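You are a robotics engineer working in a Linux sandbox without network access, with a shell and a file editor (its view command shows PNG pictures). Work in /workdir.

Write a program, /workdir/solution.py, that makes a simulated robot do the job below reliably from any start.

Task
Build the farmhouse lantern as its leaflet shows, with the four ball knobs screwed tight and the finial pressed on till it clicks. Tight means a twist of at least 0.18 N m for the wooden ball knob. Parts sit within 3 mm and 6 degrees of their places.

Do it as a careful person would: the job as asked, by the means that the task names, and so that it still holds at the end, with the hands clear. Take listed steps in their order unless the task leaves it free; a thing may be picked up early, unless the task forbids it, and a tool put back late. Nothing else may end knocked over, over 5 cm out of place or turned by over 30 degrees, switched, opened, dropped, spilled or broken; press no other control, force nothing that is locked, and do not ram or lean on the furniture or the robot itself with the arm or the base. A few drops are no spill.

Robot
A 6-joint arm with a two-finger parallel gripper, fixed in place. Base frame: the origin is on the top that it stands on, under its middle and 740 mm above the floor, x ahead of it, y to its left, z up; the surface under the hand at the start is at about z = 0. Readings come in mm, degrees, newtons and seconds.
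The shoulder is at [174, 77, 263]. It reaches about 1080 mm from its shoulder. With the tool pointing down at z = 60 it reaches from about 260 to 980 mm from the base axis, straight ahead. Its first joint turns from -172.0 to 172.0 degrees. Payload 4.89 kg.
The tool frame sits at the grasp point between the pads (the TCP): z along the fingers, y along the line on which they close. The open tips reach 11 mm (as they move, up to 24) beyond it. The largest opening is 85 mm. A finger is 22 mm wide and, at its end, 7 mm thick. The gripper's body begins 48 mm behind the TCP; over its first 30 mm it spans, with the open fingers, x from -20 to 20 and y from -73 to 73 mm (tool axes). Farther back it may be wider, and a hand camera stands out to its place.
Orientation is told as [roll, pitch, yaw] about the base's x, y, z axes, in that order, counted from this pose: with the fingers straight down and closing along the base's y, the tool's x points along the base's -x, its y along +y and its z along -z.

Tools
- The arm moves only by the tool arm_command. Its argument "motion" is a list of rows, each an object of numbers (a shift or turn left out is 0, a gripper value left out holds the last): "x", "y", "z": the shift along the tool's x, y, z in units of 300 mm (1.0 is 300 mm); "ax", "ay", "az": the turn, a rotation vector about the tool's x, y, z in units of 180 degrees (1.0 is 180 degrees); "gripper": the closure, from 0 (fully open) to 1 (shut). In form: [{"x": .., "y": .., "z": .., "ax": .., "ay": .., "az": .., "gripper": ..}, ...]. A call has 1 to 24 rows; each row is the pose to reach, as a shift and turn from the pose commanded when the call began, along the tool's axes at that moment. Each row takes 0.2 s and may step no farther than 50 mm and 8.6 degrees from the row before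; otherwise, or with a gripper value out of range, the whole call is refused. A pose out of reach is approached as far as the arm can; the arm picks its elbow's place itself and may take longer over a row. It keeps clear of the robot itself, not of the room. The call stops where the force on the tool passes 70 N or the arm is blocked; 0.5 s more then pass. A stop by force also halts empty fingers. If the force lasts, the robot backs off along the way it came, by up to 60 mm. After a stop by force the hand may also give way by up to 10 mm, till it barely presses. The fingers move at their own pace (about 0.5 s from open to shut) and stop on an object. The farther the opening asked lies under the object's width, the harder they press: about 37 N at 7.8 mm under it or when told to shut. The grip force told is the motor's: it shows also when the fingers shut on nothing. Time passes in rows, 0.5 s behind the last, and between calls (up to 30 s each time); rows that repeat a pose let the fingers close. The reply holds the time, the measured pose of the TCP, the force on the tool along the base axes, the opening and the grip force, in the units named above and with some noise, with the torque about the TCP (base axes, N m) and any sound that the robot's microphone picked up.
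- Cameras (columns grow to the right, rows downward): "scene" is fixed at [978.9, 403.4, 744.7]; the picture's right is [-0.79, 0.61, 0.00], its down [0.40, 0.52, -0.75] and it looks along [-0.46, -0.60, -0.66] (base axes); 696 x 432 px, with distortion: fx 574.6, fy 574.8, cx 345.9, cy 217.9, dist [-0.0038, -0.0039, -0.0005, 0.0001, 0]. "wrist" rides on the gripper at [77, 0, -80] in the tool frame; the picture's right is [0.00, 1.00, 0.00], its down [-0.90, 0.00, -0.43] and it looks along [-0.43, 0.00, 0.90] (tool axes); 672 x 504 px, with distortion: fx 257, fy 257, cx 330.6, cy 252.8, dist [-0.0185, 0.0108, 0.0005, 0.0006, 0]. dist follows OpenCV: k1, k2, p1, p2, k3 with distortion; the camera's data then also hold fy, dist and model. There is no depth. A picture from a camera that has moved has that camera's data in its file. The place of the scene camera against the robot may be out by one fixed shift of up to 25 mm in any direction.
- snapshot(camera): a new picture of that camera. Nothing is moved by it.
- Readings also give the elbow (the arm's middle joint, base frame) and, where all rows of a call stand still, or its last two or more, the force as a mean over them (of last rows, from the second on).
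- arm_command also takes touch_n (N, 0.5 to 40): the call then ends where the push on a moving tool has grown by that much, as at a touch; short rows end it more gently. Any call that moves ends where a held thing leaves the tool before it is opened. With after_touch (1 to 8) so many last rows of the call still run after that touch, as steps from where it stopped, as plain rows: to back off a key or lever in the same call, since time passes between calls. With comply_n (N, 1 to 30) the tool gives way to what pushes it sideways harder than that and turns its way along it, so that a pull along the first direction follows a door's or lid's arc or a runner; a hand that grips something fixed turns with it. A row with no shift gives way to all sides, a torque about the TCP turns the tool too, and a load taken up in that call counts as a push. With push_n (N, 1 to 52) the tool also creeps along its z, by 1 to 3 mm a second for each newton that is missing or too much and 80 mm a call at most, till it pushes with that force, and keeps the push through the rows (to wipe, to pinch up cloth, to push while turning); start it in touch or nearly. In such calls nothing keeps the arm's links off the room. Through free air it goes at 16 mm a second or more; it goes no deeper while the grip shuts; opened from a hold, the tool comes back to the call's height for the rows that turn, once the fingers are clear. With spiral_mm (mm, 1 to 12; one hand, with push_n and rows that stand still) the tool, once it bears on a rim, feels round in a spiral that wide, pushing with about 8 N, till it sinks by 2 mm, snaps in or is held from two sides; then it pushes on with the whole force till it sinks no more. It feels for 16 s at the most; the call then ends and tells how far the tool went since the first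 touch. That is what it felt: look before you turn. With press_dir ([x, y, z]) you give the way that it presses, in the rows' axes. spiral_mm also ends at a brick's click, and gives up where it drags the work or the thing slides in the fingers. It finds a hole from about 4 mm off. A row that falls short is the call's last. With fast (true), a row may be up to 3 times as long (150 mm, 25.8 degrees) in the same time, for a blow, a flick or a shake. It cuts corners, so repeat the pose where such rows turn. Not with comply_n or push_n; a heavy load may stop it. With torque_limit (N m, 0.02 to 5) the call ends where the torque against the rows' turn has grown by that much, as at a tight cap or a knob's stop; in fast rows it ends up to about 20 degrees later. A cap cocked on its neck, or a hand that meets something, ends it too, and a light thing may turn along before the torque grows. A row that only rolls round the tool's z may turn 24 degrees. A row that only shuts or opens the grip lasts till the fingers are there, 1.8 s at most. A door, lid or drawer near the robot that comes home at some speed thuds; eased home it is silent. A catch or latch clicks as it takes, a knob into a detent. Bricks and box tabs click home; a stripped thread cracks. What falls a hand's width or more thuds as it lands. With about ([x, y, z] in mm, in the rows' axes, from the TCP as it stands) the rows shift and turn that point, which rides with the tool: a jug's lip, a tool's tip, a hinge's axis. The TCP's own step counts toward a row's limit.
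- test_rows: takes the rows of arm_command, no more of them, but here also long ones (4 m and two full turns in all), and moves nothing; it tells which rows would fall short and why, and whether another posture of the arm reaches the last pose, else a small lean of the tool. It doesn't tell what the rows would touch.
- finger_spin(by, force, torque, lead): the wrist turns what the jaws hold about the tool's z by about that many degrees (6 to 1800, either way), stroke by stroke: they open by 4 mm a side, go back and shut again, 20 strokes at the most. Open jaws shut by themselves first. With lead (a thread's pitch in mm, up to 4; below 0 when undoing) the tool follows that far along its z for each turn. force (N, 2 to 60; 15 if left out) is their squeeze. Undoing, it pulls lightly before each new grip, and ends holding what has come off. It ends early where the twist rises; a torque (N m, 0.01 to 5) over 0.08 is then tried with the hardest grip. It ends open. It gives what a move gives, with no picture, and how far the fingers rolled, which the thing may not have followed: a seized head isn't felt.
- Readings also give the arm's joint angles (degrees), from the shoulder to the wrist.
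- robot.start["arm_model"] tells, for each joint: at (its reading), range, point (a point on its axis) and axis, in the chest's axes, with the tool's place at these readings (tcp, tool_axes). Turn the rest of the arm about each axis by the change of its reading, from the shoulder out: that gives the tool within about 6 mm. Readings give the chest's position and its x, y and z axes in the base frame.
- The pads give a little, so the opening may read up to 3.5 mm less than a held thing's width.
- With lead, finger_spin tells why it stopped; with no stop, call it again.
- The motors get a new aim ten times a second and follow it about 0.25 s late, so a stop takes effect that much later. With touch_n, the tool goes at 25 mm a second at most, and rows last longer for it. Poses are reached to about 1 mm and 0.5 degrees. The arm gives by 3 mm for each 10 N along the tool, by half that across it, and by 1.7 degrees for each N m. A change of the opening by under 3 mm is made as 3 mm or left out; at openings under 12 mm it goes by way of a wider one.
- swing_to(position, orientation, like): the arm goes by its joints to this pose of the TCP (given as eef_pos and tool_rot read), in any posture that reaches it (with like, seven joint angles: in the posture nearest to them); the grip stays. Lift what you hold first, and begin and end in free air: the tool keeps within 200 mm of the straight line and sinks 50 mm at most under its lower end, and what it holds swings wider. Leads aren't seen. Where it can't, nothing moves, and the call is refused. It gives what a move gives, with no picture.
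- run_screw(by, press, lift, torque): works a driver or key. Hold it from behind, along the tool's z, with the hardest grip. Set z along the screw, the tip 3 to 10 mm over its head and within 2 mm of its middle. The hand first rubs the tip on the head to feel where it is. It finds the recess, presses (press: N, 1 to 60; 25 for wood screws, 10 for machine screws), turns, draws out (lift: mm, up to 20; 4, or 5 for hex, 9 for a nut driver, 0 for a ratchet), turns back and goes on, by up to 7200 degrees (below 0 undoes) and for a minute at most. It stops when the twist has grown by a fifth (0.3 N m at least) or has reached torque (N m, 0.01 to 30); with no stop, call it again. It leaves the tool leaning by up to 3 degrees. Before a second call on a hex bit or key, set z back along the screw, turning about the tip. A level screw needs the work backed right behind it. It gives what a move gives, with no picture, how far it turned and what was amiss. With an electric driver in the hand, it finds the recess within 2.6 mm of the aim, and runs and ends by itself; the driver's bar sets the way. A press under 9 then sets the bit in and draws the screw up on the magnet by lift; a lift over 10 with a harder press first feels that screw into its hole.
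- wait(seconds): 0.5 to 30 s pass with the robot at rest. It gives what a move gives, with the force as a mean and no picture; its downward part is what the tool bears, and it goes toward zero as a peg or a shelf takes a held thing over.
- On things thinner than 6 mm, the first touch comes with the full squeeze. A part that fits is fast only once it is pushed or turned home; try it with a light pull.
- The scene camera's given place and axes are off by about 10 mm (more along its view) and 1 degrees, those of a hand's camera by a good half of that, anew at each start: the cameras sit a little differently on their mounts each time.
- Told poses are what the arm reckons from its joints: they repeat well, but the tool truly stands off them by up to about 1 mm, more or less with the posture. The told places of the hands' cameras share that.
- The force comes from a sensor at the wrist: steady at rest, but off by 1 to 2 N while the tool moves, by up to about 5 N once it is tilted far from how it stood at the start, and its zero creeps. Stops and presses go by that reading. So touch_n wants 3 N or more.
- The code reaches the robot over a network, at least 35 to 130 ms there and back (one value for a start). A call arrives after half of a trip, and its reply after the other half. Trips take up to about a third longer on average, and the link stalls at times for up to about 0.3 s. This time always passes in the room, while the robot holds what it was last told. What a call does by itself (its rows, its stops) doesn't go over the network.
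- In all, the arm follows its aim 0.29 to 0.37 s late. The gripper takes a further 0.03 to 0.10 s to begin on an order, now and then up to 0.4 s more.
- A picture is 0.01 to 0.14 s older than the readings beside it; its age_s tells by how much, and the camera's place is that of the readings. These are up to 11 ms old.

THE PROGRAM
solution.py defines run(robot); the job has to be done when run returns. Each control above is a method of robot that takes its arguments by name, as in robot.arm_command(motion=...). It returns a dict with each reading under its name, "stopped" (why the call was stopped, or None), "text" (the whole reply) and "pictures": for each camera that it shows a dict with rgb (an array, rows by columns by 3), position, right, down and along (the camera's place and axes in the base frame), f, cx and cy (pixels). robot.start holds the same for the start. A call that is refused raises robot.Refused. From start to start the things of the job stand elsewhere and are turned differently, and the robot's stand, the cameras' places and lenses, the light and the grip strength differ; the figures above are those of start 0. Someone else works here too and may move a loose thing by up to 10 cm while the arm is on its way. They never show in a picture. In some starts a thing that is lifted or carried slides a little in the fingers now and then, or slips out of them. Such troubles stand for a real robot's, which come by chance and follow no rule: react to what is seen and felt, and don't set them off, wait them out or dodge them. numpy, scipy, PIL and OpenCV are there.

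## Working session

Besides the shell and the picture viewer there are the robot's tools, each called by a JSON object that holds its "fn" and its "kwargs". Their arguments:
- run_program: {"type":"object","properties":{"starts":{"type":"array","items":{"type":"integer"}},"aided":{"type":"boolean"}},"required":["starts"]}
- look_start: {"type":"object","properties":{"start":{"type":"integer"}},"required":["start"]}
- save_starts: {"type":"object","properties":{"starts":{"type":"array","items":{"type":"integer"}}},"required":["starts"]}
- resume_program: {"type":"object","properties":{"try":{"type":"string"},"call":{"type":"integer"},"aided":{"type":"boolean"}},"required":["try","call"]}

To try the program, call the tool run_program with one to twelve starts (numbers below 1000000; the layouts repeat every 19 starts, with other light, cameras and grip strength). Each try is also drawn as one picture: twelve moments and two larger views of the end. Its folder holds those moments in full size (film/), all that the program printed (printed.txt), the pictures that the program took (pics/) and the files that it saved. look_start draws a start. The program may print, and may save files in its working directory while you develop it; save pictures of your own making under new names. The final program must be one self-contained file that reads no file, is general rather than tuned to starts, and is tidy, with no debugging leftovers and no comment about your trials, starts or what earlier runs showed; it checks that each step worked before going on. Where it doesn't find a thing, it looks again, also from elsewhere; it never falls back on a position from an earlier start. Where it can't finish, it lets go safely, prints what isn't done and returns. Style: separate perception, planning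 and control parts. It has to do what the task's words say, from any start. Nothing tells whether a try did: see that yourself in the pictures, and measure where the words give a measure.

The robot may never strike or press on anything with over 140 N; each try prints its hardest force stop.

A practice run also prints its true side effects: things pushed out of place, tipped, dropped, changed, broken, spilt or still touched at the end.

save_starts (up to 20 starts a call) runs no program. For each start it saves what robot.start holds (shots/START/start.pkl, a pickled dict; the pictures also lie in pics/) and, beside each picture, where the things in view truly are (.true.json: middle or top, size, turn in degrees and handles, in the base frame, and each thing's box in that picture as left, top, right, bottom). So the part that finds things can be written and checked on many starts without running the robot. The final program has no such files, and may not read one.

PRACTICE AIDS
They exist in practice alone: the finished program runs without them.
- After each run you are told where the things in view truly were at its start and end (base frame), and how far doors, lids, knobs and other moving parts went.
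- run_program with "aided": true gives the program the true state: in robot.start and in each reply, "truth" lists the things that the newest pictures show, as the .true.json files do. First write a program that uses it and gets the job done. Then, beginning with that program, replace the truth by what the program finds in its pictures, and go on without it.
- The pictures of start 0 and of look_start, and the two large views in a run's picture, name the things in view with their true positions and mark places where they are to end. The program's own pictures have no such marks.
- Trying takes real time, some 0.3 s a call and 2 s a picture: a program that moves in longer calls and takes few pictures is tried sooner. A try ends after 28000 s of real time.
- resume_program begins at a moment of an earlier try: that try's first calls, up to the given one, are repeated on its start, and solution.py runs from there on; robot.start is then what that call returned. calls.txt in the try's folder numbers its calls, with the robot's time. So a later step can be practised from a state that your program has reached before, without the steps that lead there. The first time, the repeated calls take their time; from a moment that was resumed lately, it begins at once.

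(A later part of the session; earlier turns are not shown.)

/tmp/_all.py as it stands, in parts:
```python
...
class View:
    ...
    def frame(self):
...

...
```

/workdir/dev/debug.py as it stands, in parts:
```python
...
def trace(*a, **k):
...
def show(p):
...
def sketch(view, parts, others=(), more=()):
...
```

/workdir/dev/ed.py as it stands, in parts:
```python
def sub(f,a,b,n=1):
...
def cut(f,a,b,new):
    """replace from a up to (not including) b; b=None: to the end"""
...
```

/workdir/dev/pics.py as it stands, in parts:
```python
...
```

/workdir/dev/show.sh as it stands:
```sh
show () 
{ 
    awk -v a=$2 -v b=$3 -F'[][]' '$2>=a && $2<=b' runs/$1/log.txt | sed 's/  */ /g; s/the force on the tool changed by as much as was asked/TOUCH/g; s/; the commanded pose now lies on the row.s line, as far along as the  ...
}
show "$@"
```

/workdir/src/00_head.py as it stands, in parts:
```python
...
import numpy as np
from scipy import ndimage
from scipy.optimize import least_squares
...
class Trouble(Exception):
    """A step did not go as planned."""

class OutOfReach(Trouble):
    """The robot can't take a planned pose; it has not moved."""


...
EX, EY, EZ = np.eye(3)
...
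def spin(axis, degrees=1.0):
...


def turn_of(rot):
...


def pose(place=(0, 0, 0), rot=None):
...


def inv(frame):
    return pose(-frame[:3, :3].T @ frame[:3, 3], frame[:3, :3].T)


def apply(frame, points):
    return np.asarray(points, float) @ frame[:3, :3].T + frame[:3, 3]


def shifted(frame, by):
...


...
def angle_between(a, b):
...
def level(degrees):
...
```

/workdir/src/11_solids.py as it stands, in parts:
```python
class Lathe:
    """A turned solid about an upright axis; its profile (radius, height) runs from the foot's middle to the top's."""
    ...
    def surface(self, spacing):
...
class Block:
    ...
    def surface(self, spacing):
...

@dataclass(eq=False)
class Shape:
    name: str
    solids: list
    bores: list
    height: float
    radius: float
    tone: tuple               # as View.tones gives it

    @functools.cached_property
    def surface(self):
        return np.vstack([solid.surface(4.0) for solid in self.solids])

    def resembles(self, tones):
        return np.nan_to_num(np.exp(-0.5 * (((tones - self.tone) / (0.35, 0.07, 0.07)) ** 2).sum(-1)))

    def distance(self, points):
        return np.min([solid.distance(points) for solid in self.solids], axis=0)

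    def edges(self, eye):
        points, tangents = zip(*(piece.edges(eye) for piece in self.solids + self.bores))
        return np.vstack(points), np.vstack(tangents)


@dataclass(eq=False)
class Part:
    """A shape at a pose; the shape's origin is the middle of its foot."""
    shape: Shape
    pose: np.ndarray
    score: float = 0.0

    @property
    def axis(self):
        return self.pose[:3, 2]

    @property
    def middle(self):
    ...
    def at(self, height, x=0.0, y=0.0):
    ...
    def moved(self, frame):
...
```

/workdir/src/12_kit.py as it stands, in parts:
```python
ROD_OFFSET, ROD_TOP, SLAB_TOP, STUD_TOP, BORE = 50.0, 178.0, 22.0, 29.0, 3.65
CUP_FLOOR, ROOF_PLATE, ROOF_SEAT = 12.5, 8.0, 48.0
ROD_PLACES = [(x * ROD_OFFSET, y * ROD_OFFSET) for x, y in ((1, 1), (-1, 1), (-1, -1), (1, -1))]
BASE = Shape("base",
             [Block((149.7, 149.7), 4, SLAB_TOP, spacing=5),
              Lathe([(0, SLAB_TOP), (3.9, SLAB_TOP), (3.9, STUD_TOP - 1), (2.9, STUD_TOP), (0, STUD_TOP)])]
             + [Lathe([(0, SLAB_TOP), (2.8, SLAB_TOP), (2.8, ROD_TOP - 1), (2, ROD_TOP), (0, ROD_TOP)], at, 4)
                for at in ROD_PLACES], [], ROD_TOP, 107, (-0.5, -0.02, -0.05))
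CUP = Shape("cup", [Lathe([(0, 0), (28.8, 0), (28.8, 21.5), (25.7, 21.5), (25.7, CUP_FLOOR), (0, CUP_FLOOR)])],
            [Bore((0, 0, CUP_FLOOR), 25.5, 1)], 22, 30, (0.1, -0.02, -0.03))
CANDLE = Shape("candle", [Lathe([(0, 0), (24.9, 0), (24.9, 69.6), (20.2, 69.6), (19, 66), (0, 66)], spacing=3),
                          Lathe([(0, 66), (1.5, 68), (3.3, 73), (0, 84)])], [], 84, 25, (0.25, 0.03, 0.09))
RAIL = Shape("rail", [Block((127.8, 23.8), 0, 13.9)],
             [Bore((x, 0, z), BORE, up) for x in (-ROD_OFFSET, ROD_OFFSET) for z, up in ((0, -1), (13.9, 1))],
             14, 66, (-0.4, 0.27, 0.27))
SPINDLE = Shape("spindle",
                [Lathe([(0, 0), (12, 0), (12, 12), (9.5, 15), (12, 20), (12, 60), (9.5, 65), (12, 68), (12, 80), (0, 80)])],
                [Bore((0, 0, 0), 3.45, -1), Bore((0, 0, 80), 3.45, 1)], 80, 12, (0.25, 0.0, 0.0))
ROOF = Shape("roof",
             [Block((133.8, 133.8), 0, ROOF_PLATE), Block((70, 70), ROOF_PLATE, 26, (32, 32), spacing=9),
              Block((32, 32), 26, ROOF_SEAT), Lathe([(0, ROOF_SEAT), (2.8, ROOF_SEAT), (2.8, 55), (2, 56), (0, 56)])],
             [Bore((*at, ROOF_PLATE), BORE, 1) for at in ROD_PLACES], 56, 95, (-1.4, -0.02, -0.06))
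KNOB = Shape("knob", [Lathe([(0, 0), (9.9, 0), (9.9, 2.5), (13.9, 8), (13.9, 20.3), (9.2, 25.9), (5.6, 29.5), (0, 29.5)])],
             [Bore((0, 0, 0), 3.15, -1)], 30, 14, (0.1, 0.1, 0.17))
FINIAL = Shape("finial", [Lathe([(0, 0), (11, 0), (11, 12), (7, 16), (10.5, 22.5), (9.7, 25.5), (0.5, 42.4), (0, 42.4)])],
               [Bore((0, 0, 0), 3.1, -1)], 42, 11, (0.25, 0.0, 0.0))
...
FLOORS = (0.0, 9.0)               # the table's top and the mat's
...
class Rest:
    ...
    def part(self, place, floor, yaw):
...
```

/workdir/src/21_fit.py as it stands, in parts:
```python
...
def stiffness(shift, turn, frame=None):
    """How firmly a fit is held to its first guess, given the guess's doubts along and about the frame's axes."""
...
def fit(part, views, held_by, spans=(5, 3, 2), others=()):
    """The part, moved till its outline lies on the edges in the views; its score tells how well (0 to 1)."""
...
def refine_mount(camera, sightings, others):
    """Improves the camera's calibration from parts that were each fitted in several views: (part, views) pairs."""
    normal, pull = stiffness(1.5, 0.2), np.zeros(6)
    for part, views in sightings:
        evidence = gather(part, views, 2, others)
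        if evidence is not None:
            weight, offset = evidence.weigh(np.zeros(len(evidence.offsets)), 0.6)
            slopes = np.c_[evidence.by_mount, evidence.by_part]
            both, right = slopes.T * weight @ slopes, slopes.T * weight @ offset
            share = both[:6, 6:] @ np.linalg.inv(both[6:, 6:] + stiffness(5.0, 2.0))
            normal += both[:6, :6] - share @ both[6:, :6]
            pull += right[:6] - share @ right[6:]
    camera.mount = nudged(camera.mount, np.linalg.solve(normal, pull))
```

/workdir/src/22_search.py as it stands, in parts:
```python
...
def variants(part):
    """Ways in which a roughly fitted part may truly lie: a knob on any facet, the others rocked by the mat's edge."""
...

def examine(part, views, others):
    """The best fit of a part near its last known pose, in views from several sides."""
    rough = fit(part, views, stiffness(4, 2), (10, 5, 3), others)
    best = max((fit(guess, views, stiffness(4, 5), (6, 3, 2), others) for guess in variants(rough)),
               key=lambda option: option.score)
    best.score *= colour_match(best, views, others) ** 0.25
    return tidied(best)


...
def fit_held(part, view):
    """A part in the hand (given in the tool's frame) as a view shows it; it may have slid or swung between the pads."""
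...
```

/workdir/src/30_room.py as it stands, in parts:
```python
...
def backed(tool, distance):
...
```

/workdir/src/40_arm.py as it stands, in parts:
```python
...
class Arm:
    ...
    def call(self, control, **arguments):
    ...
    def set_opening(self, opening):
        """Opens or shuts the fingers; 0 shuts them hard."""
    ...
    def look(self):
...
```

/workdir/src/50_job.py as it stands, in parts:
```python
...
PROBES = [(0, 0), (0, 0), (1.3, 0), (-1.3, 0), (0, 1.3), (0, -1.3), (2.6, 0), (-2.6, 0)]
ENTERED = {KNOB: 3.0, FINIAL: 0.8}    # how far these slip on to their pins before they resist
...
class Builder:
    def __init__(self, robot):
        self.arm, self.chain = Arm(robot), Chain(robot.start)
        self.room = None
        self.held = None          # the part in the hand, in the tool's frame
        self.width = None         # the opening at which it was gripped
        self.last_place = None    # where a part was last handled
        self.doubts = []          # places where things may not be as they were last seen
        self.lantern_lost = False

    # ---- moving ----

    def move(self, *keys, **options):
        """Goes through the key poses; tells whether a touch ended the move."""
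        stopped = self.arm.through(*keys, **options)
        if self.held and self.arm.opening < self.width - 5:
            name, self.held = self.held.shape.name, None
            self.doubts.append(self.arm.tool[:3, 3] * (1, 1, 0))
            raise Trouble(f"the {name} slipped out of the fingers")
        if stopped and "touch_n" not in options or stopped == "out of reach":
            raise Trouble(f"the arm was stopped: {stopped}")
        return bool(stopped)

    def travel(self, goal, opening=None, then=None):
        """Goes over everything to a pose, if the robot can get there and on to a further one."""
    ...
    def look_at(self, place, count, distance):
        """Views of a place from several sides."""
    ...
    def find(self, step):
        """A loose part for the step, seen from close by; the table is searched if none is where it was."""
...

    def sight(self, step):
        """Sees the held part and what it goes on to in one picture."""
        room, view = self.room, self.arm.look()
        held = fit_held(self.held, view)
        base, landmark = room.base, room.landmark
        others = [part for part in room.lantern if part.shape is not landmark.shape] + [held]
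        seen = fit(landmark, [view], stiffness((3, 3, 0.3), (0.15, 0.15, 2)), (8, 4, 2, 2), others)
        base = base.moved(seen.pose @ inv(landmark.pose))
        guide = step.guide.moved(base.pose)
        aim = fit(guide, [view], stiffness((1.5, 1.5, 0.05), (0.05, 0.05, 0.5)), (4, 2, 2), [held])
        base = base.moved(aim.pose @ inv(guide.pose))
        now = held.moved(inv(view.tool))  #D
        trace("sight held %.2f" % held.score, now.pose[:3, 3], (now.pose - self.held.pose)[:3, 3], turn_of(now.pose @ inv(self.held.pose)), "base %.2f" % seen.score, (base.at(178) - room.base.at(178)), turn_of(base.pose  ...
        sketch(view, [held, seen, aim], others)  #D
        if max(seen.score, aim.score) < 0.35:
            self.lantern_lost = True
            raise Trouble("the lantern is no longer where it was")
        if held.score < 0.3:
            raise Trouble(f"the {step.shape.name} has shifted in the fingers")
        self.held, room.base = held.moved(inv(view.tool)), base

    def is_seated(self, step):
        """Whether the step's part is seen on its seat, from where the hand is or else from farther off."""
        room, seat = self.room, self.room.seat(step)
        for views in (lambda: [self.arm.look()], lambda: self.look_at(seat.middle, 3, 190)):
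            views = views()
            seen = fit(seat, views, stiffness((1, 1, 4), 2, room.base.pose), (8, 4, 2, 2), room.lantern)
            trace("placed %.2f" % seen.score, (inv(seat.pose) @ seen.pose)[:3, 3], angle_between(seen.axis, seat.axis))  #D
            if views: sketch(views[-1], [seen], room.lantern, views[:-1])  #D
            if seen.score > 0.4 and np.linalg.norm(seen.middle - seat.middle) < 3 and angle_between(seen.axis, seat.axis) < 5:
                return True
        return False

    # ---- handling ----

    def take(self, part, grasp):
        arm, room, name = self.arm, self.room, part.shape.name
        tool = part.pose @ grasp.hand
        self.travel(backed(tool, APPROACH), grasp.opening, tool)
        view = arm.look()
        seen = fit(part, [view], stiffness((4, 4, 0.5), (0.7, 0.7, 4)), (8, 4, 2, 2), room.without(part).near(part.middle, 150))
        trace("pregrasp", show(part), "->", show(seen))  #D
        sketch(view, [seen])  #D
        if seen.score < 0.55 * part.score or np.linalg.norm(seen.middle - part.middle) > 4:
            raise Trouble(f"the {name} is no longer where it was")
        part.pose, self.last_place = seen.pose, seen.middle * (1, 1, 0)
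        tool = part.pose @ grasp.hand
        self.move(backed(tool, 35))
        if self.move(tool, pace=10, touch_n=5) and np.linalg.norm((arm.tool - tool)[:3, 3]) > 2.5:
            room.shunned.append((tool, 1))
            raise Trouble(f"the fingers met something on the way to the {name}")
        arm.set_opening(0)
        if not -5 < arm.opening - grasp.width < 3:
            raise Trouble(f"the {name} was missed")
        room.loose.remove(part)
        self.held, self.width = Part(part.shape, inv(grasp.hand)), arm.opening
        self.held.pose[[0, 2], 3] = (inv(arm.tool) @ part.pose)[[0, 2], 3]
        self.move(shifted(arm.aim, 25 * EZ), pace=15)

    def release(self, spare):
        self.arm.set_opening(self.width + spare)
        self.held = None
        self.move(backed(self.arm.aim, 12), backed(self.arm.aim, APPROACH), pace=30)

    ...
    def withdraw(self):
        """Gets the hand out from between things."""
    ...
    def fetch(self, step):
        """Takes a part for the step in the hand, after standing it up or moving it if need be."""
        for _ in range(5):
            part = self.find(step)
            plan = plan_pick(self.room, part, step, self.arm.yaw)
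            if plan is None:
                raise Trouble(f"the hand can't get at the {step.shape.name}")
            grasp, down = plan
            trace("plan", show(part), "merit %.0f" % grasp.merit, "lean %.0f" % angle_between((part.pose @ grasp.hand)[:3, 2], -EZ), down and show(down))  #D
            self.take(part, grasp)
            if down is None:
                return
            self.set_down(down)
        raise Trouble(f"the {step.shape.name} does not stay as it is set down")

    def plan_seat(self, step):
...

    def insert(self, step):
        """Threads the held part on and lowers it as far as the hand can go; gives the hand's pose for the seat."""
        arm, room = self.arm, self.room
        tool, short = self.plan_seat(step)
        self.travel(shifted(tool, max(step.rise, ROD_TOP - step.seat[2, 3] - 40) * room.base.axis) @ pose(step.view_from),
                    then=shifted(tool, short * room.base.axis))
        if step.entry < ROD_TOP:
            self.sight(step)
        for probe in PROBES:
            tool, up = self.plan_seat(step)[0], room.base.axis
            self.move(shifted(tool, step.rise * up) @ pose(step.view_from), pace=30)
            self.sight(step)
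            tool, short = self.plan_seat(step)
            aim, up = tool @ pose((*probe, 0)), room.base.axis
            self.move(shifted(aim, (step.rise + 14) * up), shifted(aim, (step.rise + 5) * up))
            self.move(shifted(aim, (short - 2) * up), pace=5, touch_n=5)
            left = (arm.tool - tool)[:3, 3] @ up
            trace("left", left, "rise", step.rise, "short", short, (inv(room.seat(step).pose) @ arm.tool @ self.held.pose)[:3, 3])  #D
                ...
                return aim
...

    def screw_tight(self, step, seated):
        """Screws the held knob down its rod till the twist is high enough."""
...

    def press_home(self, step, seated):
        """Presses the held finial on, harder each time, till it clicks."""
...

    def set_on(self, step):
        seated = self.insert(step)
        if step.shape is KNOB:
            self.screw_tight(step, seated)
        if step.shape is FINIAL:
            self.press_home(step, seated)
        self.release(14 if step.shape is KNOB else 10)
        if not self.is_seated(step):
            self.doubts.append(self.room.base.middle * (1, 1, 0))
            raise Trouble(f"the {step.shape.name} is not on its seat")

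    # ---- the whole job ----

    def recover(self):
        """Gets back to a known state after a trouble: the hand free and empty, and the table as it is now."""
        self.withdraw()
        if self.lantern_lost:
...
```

View /workdir/v/a.png

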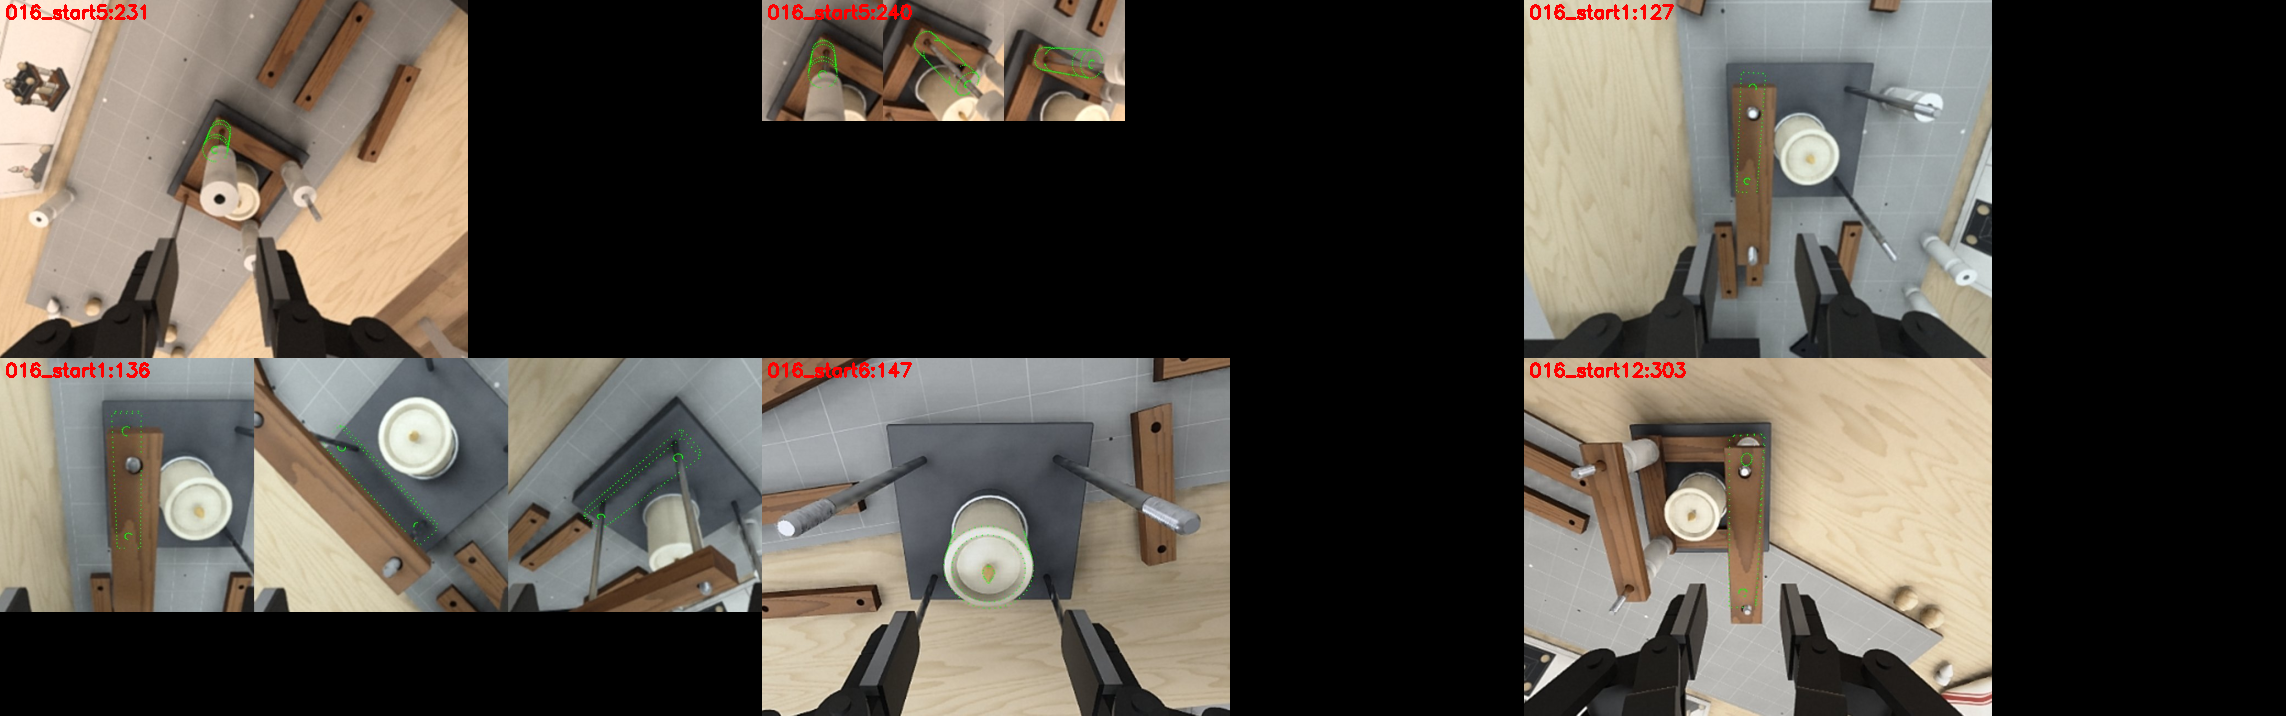

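```bash
cd /workdir
python - <<'E'
exec(open('/workdir/dev/ed.py').read())
cut('00_head.py','def inv(frame)','def apply','')
sub('00_head.py','from scipy import ndimage','from numpy.linalg import inv\nfrom scipy import ndimage')
sub('00_head.py','''class OutOfReach''','''class Slipped(Trouble):
    """The held part has left the fingers."""


class OutOfReach''')
sub('21_fit.py','np.linalg.inv(','inv(')
sub('11_solids.py','CUP_FLOOR, ROOF_PLATE','LEDGE = 158.0                 # where the thinner, threaded end of a rod begins\nCUP_FLOOR, ROOF_PLATE')
cut('12_kit.py','@dataclass\nclass Step',None,'''@dataclass
class Step:
    """One part of the lantern, with its seat in the base's frame."""
    shape: Shape
    seat: np.ndarray
    entry: float              # height of its foot where it meets what guides it
    view_from: tuple          # where it is held, from there and in the hand's axes, to look at both

    @property
    def rise(self):
        return self.entry - self.seat[2, 3]

    @property
    def pin(self):
        """For a part that goes on the roof: the pin that takes it, in the base's frame."""
        profile = [(0, 0), (2.8, 0), (2.8, self.rise - 1), (2, self.rise), (0, self.rise)]
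        return Part(Shape("pin", [Lathe(profile, spacing=1.0)], [], self.rise, 3, BASE.tone), self.seat)


def leaflet_steps():
    def rails(height, turn):
        return [Step(RAIL, pose(rot=spin(EZ, turn)) @ pose((0, side * ROD_OFFSET, height)), ROD_TOP, (0, 28, -22))
                for side in (1, -1)]

    spindles = SLAB_TOP + 2 * RAIL.height
    upper = spindles + SPINDLE.height
    roof = upper + 2 * RAIL.height
    return [Step(CUP, pose((0, 0, SLAB_TOP)), STUD_TOP, (0, 0, -75)),
            Step(CANDLE, pose((0, 0, SLAB_TOP + CUP_FLOOR)), SLAB_TOP + CUP.height, (0, 0, -55)),
            *rails(SLAB_TOP, 0), *rails(SLAB_TOP + RAIL.height, 90),
            *(Step(SPINDLE, pose((*place, spindles)), ROD_TOP, (0, 0, -45)) for place in ROD_PLACES),
            *rails(upper, 90), *rails(upper + RAIL.height, 0),
            Step(ROOF, pose((0, 0, roof)), ROD_TOP, (-40, 0, -22)),
            *(Step(KNOB, pose((*place, roof + ROOF_PLATE)), ROD_TOP, (0, 0, -32)) for place in ROD_PLACES),
            Step(FINIAL, pose((0, 0, roof + ROOF_SEAT)), roof + ROOF.height, (0, 0, -28))]
''')
sub('22_search.py','''    best = max((fit(guess, views, stiffness(4, 5), (6, 3, 2), others) for guess in variants(rough)),
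               key=lambda option: option.score)
''','''    best = max((fit(guess, views, stiffness(4, 5), (6, 3, 2), others) for guess in variants(rough)),
               key=lambda option: option.score * (1 if is_grounded(option) else 0.7))
''')
sub('22_search.py','def examine(','''def is_grounded(part):
    return FLOORS[0] - 4 < part.surface[:, 2].min() < FLOORS[1] + (7 if part.shape is BASE else 3)


def examine(''')
cut('50_job.py','    def sight(self, step)','    def take(','''    def sight(self, step):
        """Sees the held part and what it goes on to in one picture."""
        room, view = self.room, self.arm.look()
        held, landmark = fit_held(self.held, view), room.landmark
        others = [part for part in room.lantern if part.shape is not landmark.shape] + [held]
        seen = fit(landmark, [view], stiffness((3, 3, 0.5), (0.3, 0.3, 2)), (8, 4, 2, 2), others)
        base = room.base.moved(seen.pose @ inv(landmark.pose))
        shown = [held, seen]  #D
        if landmark.shape is ROOF:
            pin = step.pin.moved(base.pose)
            seen_pin = fit(pin, [view], stiffness((1.5, 1.5, 0.05), 0.05), (4, 2, 2), [held])
            base = base.moved(pose(seen_pin.middle - pin.middle))
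            trace("pin %.2f" % seen_pin.score, seen_pin.middle - pin.middle); shown.append(seen_pin)  #D
        now = held.moved(inv(view.tool))  #D
        trace("sight held %.2f" % held.score, now.pose[:3, 3], (now.pose - self.held.pose)[:3, 3], turn_of(now.pose @ inv(self.held.pose)), "base %.2f" % seen.score, (base.at(178) - room.base.at(178)), turn_of(base.pose @ inv(room.base.pose)))  #D
        sketch(view, shown, others)  #D
        if seen.score < 0.3:
            self.lantern_lost = True
            raise Trouble("the lantern is no longer where it was")
        if held.score < 0.3:
            raise Trouble(f"the {step.shape.name} has shifted in the fingers")
        self.held, room.base = held.moved(inv(view.tool)), base

    def sees_on_lantern(self, part, views):
        """The part as the views show it, if it is on the lantern where it is expected; else None."""
        seen = fit(part, views, stiffness((1, 1, 4), 2, self.room.base.pose), (8, 4, 2, 2), self.room.lantern)
        trace("placed %.2f" % seen.score, (inv(part.pose) @ seen.pose)[:3, 3], angle_between(seen.axis, part.axis))  #D
        if views: sketch(views[-1], [seen], self.room.lantern, views[:-1])  #D
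        return seen if seen.score > 0.42 and np.linalg.norm(seen.middle - part.middle) < 4 else None

    def check_seat(self, step):
        """Makes sure that the step's part is on its seat, from where the hand is or else from several sides."""
        room, seat = self.room, self.room.seat(step)
        if self.sees_on_lantern(seat, [self.arm.look()]):
            return
        views = self.look_at(seat.middle, 3, 190)
        if self.sees_on_lantern(seat, views):
            return
        if step.seat[2, 3] < LEDGE < step.entry:
            self.hung = self.sees_on_lantern(seat.moved(pose((LEDGE - step.seat[2, 3] - 1) * seat.axis)), views)
        if self.hung:
            room.loose.append(self.hung)
        else:
            self.doubts.append(room.base.middle * (1, 1, 0))
        raise Trouble(f"the {step.shape.name} is not on its seat")

    # ---- handling ----

''')
cut('50_job.py','        if seen.score < 0.55 * part.score','    def release','''        self.last_place = part.middle * (1, 1, 0)
        self.doubts.append(self.last_place)
        if seen.score < 0.55 * part.score or np.linalg.norm(seen.middle - part.middle) > 4:
            raise Trouble(f"the {name} is no longer where it was")
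        part.pose = seen.pose
        tool = part.pose @ grasp.hand
        self.move(backed(tool, 35))
        if self.move(tool, pace=10, touch_n=5) and np.linalg.norm((arm.tool - tool)[:3, 3]) > 2.5:
            room.shunned.append((tool, 1))
            raise Trouble(f"the fingers met something on the way to the {name}")
        arm.set_opening(0)
        held = Part(part.shape, inv(grasp.hand))
        held.pose[[0, 2], 3] = (inv(arm.tool) @ part.pose)[[0, 2], 3]
        view = arm.look()  #D
        trace("gripped %.2f" % fit_held(held, view).score, arm.opening, (fit_held(held, view).moved(inv(view.tool)).pose - held.pose)[:3, 3])  #D
        if not -5 < arm.opening - grasp.width < 3 or (part.shape is RAIL and fit_held(held, arm.look()).score < 0.55):
            raise Trouble(f"the {name} was missed")
        self.doubts.pop()
        room.loose.remove(part)
        self.held, self.width = held, arm.opening
        self.move(shifted(arm.aim, 25 * EZ), pace=15)

''')
sub('50_job.py','''            part = self.find(step)
''','''            part, self.hung = self.hung or self.find(step), None
''')
sub('50_job.py','''        self.lantern_lost = False

    # ---- moving''','''        self.hung = None          # a part that hangs on the rods above its seat
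        self.lantern_lost = False

    # ---- moving''')
sub('50_job.py','raise Trouble(f"the {name} slipped out','raise Slipped(f"the {name} slipped out')
cut('50_job.py','    def insert','    def screw_tight','''    def wriggle(self, twist):
        """Circles the held part while it bears lightly on a ledge, so that it slips past it."""
        start = self.arm.aim
        self.move(*(start @ pose((0.7 + 0.5 * share) * level(1080 * share) + (1 + 1.5 * share) * EZ,
                                 spin(EZ, twist * np.sin(4 * np.pi * share))) for share in np.linspace(0, 1, 19)),
                  start @ pose(2.5 * EZ))

    def lower(self, step, aim, short):
        """Lowers the held part from over its entry; gives how far over its seat it stops."""
        arm, up, stalls, left = self.arm, self.room.base.axis, 0, step.rise
        while stalls < 3:
            self.move(shifted(aim, (short - 2) * up), pace=5, touch_n=5)
            before, left = left, (arm.tool - aim)[:3, 3] @ up
            trace("left", left, "rise", step.rise, "short", short, (inv(self.room.seat(step).pose) @ arm.tool @ self.held.pose)[:3, 3])  #D
            if left < short + 4 or left > step.rise - 12:
                break
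            stalls += before - left < 8
            self.wriggle(0.8 if step.shape is RAIL else 0)
        return left

    def insert(self, step):
        """Threads the held part on and lowers it as far as the hand can go; gives the hand's pose for the seat."""
        room = self.room
        tool, short = self.plan_seat(step)
        self.travel(shifted(tool, max(step.rise, ROD_TOP - step.seat[2, 3] - 40) * room.base.axis) @ pose(step.view_from),
                    then=shifted(tool, short * room.base.axis))
        if step.entry < ROD_TOP:
            self.sight(step)
        for probe in PROBES:
            tool, up = self.plan_seat(step)[0], room.base.axis
            self.move(shifted(tool, step.rise * up) @ pose(step.view_from), pace=30)
            self.sight(step)
            tool, short = self.plan_seat(step)
            aim, up = tool @ pose((*probe, 0)), room.base.axis
            self.move(shifted(aim, (step.rise + 14) * up), shifted(aim, (step.rise + 5) * up))
            left = self.lower(step, aim, short)
            if left < (step.rise - ENTERED[step.shape] if step.shape in ENTERED else short + 4):
                return aim
            self.move(shifted(aim, (step.rise + 10) * up), pace=15)
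        raise Trouble(f"the {step.shape.name} does not go on")

''')
cut('50_job.py','    def set_on','    # ---- the whole job','''    def set_on(self, step):
        try:
            seated = self.insert(step)
            if step.shape is KNOB:
                self.screw_tight(step, seated)
            if step.shape is FINIAL:
                self.press_home(step, seated)
            self.release(14 if step.shape is KNOB else 10)
        except Slipped:
            if step.shape in (KNOB, FINIAL) or np.linalg.norm((self.doubts[-1] - self.room.seat(step).middle)[:2]) > 25:
                raise
            self.doubts.pop()
            self.withdraw()
        self.check_seat(step)

''')
sub('40_arm.py','> 8\n','> 6\n')
E
python dev/build.py
```

```text
1841 linesTraceback (most recent call last):
  File "<stdin>", line 10, in <module>
  File "<string>", line 3, in sub
AssertionError: ('/workdir/src/11_solids.py', 'CUP_FLOOR, ROOF_PLATE')
```

{"fn": "run_program", "kwargs": {"starts": [1,5,6,12]}}

```text
start 1: the program ran to its end; ended at 161 s after 89 calls; force stops 0; side effects: lantern cup is still touched; picture: runs/017_start1/film.png
truly, at the start (base frame, mm): slate lantern base middle [429.0, -255.0, 98.0], turned -180.0 degrees; candle cup middle [557.0, -430.0, 20.0], turned -153.0 degrees; flameless candle middle [388.0, -440.0, 51.0], turned 45.0 degrees; lantern rail middle [244.0, -170.0, 16.0], turned -178.0 degrees; lantern rail middle [762.0, -121.0, 15.0], turned 81.0 degrees; lantern rail middle [268.0, -212.0, 16.0], turned -3.0 degrees; lantern rail middle [611.0, -166.0, 16.0], turned 160.0 degrees; white spindle middle [277.0, -455.0, 49.0], turned -44.0 degrees; white spindle middle [691.0, -413.0, 49.0], turned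 -123.0 degrees; white spindle middle [185.0, -452.0, 49.0], turned 64.0 degrees; white spindle middle [468.0, -360.0, 49.0], turned 29.0 degrees; lantern rail middle [244.0, -284.0, 16.0], turned -180.0 degrees; lantern rail middle [614.0, -283.0, 16.0], turned 176.0 degrees; lantern rail middle [244.0, -341.0, 16.0], turned 179.0 degrees; lantern rail middle [614.0, -340.0, 16.0], turned 175.0 degrees; lantern roof middle [63.0, -365.0, 37.0], turned 53.0 degrees
truly, at the end (base frame, mm): slate lantern base middle [429.0, -255.0, 98.0], turned -180.0 degrees; candle cup middle [428.0, -247.0, 366.0], turned -148.0 degrees; flameless candle middle [388.0, -440.0, 51.0], turned 45.0 degrees; lantern rail middle [244.0, -170.0, 16.0], turned -178.0 degrees; lantern rail middle [762.0, -121.0, 15.0], turned 81.0 degrees; lantern rail middle [268.0, -212.0, 16.0], turned -3.0 degrees; lantern rail middle [611.0, -166.0, 16.0], turned 160.0 degrees; white spindle middle [277.0, -455.0, 49.0], turned -44.0 degrees; white spindle middle [691.0, -413.0, 49.0], turned -123.0 degrees; white spindle middle [185.0, -452.0, 49.0], turned 64.0 degrees; white spindle middle [468.0, -360.0, 49.0], turned 29.0 degrees; lantern rail middle [244.0, -284.0, 16.0], turned -180.0 degrees; lantern rail middle [614.0, -283.0, 16.0], turned 176.0 degrees; lantern rail middle [244.0, -341.0, 16.0], turned 179.0 degrees; lantern rail middle [614.0, -340.0, 16.0], turned 175.0 degrees; lantern roof middle [63.0, -365.0, 37.0], turned 53.0 degrees
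Stopped because there is no room to set the cup down. Not done: cup, candle, rail, rail, rail, rail, spindle, spindle, spindle, spindle, rail, rail, rail, rail, roof, knob, knob, knob, knob, finial.

start 5: the program ran to its end; ended at 1312 s after 983 calls; force stops 1, the hardest at 74 N; side effects: none; picture: runs/017_start5/film.png
truly, at the start (base frame, mm): slate lantern base middle [429.0, -255.0, 98.0], turned -180.0 degrees; candle cup middle [685.0, -431.0, 20.0], turned -88.0 degrees; flameless candle middle [406.0, -425.0, 51.0], turned 149.0 degrees; lantern rail middle [261.0, -116.0, 13.0], turned 18.0 degrees; lantern rail middle [592.0, -51.0, 7.0], turned -85.0 degrees; lantern rail middle [244.0, -227.0, 16.0], turned -179.0 degrees; lantern rail middle [711.0, -48.0, 7.0], turned 36.0 degrees; white spindle middle [290.0, -401.0, 49.0], turned 5.0 degrees; white spindle middle [527.0, -401.0, 49.0], turned 164.0 degrees; white spindle middle [225.0, -330.0, 49.0], turned -55.0 degrees; white spindle middle [588.0, -459.0, 49.0], turned 86.0 degrees; lantern rail middle [244.0, -284.0, 16.0], turned -180.0 degrees; lantern rail middle [614.0, -283.0, 16.0], turned 176.0 degrees; lantern rail middle [169.0, -388.0, 16.0], turned -87.0 degrees; lantern rail middle [614.0, -340.0, 16.0], turned 175.0 degrees; lantern roof middle [-13.0, -360.0, 36.0], turned 113.0 degrees
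truly, at the end (base frame, mm): slate lantern base middle [430.0, -256.0, 98.0], turned 179.0 degrees; candle cup middle [430.0, -256.0, 42.0], turned -88.0 degrees; flameless candle middle [429.0, -256.0, 85.0], turned 102.0 degrees; lantern rail middle [261.0, -116.0, 13.0], turned 18.0 degrees; lantern rail middle [380.0, -255.0, 52.0], turned -91.0 degrees; lantern rail middle [244.0, -227.0, 16.0], turned -179.0 degrees; lantern rail middle [479.0, -257.0, 52.0], turned 89.0 degrees; white spindle middle [480.0, -206.0, 99.0], turned 12.0 degrees; white spindle middle [380.0, -205.0, 193.0], turned 57.0 degrees; white spindle middle [380.0, -205.0, 113.0], turned -9.0 degrees; white spindle middle [432.0, -334.0, 45.0], turned -6.0 degrees; lantern rail middle [244.0, -284.0, 16.0], turned -180.0 degrees; lantern rail middle [430.0, -206.0, 38.0], turned 179.0 degrees; lantern rail middle [380.0, -255.0, 66.0], turned -91.0 degrees; lantern rail middle [430.0, -305.0, 38.0], turned 179.0 degrees; lantern roof middle [-13.0, -360.0, 36.0], turned 113.0 degrees
Stopped because no spindle was found. Not done: spindle, spindle, spindle, rail, rail, rail, rail, roof, knob, knob, knob, knob, finial.

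start 6: the program ran to its end; ended at 1657 s after 1408 calls; force stops 0; side effects: none; picture: runs/017_start6/film.png
truly, at the start (base frame, mm): slate lantern base middle [494.0, -127.0, 96.0], turned -9.0 degrees; candle cup middle [524.0, -409.0, 20.0], turned -180.0 degrees; flameless candle middle [439.0, -452.0, 51.0], turned 83.0 degrees; lantern rail middle [356.0, -133.0, 16.0], turned -84.0 degrees; lantern rail middle [664.0, -169.0, 16.0], turned 178.0 degrees; lantern rail middle [294.0, -227.0, 16.0], turned -179.0 degrees; lantern rail middle [684.0, -70.0, 7.0], turned -4.0 degrees; white spindle middle [438.0, -372.0, 49.0], turned 178.0 degrees; white spindle middle [740.0, -436.0, 49.0], turned 57.0 degrees; white spindle middle [261.0, -464.0, 49.0], turned -71.0 degrees; white spindle middle [607.0, -407.0, 49.0], turned 89.0 degrees; lantern rail middle [294.0, -284.0, 16.0], turned -180.0 degrees; lantern rail middle [622.0, -262.0, 16.0], turned -168.0 degrees; lantern rail middle [308.0, -372.0, 16.0], turned -88.0 degrees; lantern rail middle [664.0, -340.0, 16.0], turned 175.0 degrees; lantern roof middle [109.0, -385.0, 37.0], turned 87.0 degrees
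truly, at the end (base frame, mm): slate lantern base middle [494.0, -123.0, 96.0], turned -9.0 degrees; candle cup middle [494.0, -129.0, 40.0], turned -161.0 degrees; flameless candle middle [495.0, -124.0, 83.0], turned 105.0 degrees; lantern rail middle [444.0, -121.0, 35.0], turned -99.0 degrees; lantern rail middle [486.0, -167.0, 148.0], turned 171.0 degrees; lantern rail middle [501.0, -77.0, 45.0], turned 171.0 degrees; lantern rail middle [486.0, -176.0, 55.0], turned -9.0 degrees; white spindle middle [452.0, -66.0, 92.0], turned -176.0 degrees; white spindle middle [535.0, -180.0, 102.0], turned 63.0 degrees; white spindle middle [551.0, -81.0, 93.0], turned -62.0 degrees; lantern rail middle [444.0, -109.0, 157.0], turned -99.0 degrees; lantern rail middle [543.0, -136.0, 37.0], turned -99.0 degrees; lantern rail middle [501.0, -69.0, 139.0], turned -9.0 degrees; lantern rail middle [543.0, -125.0, 158.0], turned -99.0 degrees; lantern roof middle [493.0, -115.0, 193.0], turned 81.0 degrees; wooden ball knob middle [894.0, -233.0, 24.0], turned 135.0 degrees
Stopped because no roof was found. Not done: roof, knob, knob, knob, knob, finial.

start 12: the program ran to its end; ended at 1608 s after 658 calls; force stops 8, the hardest at 106 N; side effects: lantern finial is still touched; picture: runs/017_start12/film.png
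truly, at the start (base frame, mm): slate lantern base middle [423.0, -101.0, 95.0], turned 121.0 degrees; candle cup middle [474.0, -410.0, 20.0], turned -180.0 degrees; flameless candle middle [353.0, -431.0, 51.0], turned 106.0 degrees; lantern rail middle [244.0, -170.0, 16.0], turned -178.0 degrees; lantern rail middle [614.0, -170.0, 16.0], turned 178.0 degrees; lantern rail middle [244.0, -227.0, 16.0], turned -179.0 degrees; lantern rail middle [763.0, -199.0, 16.0], turned 170.0 degrees; white spindle middle [266.0, -392.0, 49.0], turned -143.0 degrees; white spindle middle [373.0, -364.0, 49.0], turned 96.0 degrees; white spindle middle [241.0, -466.0, 49.0], turned 179.0 degrees; white spindle middle [672.0, -437.0, 49.0], turned 109.0 degrees; lantern rail middle [244.0, -284.0, 16.0], turned -180.0 degrees; lantern rail middle [614.0, -284.0, 16.0], turned 176.0 degrees; lantern rail middle [244.0, -341.0, 16.0], turned 179.0 degrees; lantern rail middle [614.0, -341.0, 16.0], turned 175.0 degrees; lantern roof middle [47.0, -345.0, 37.0], turned -140.0 degrees
truly, at the end (base frame, mm): slate lantern base middle [527.0, -269.0, 98.0], turned 117.0 degrees; candle cup middle [527.0, -270.0, 42.0], turned -169.0 degrees; flameless candle middle [527.0, -270.0, 85.0], turned 89.0 degrees; lantern rail middle [550.0, -314.0, 160.0], turned -154.0 degrees; lantern rail middle [571.0, -246.0, 52.0], turned 116.0 degrees; lantern rail middle [505.0, -224.0, 160.0], turned -154.0 degrees; lantern rail middle [572.0, -246.0, 146.0], turned 117.0 degrees; white spindle middle [549.0, -202.0, 99.0], turned -146.0 degrees; white spindle middle [594.0, -292.0, 99.0], turned 175.0 degrees; lantern rail middle [504.0, -225.0, 38.0], turned -154.0 degrees; lantern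 rail middle [550.0, -313.0, 38.0], turned -153.0 degrees; lantern rail middle [481.0, -292.0, 52.0], turned 117.0 degrees; lantern roof middle [527.0, -269.0, 195.0], turned -153.0 degrees; wooden ball knob middle [504.0, -336.0, 190.0], turned -16.0 degrees; wooden ball knob middle [594.0, -292.0, 190.0], turned -132.0 degrees; wooden ball knob middle [460.0, -247.0, 190.0], turned -51.0 degrees
Stopped because the arm was stopped: stopped in row 4: the force on the tool passed its limit at 70 N (the readings are from after the stop); the commanded pose is now the measured one. Not done: finial.
```

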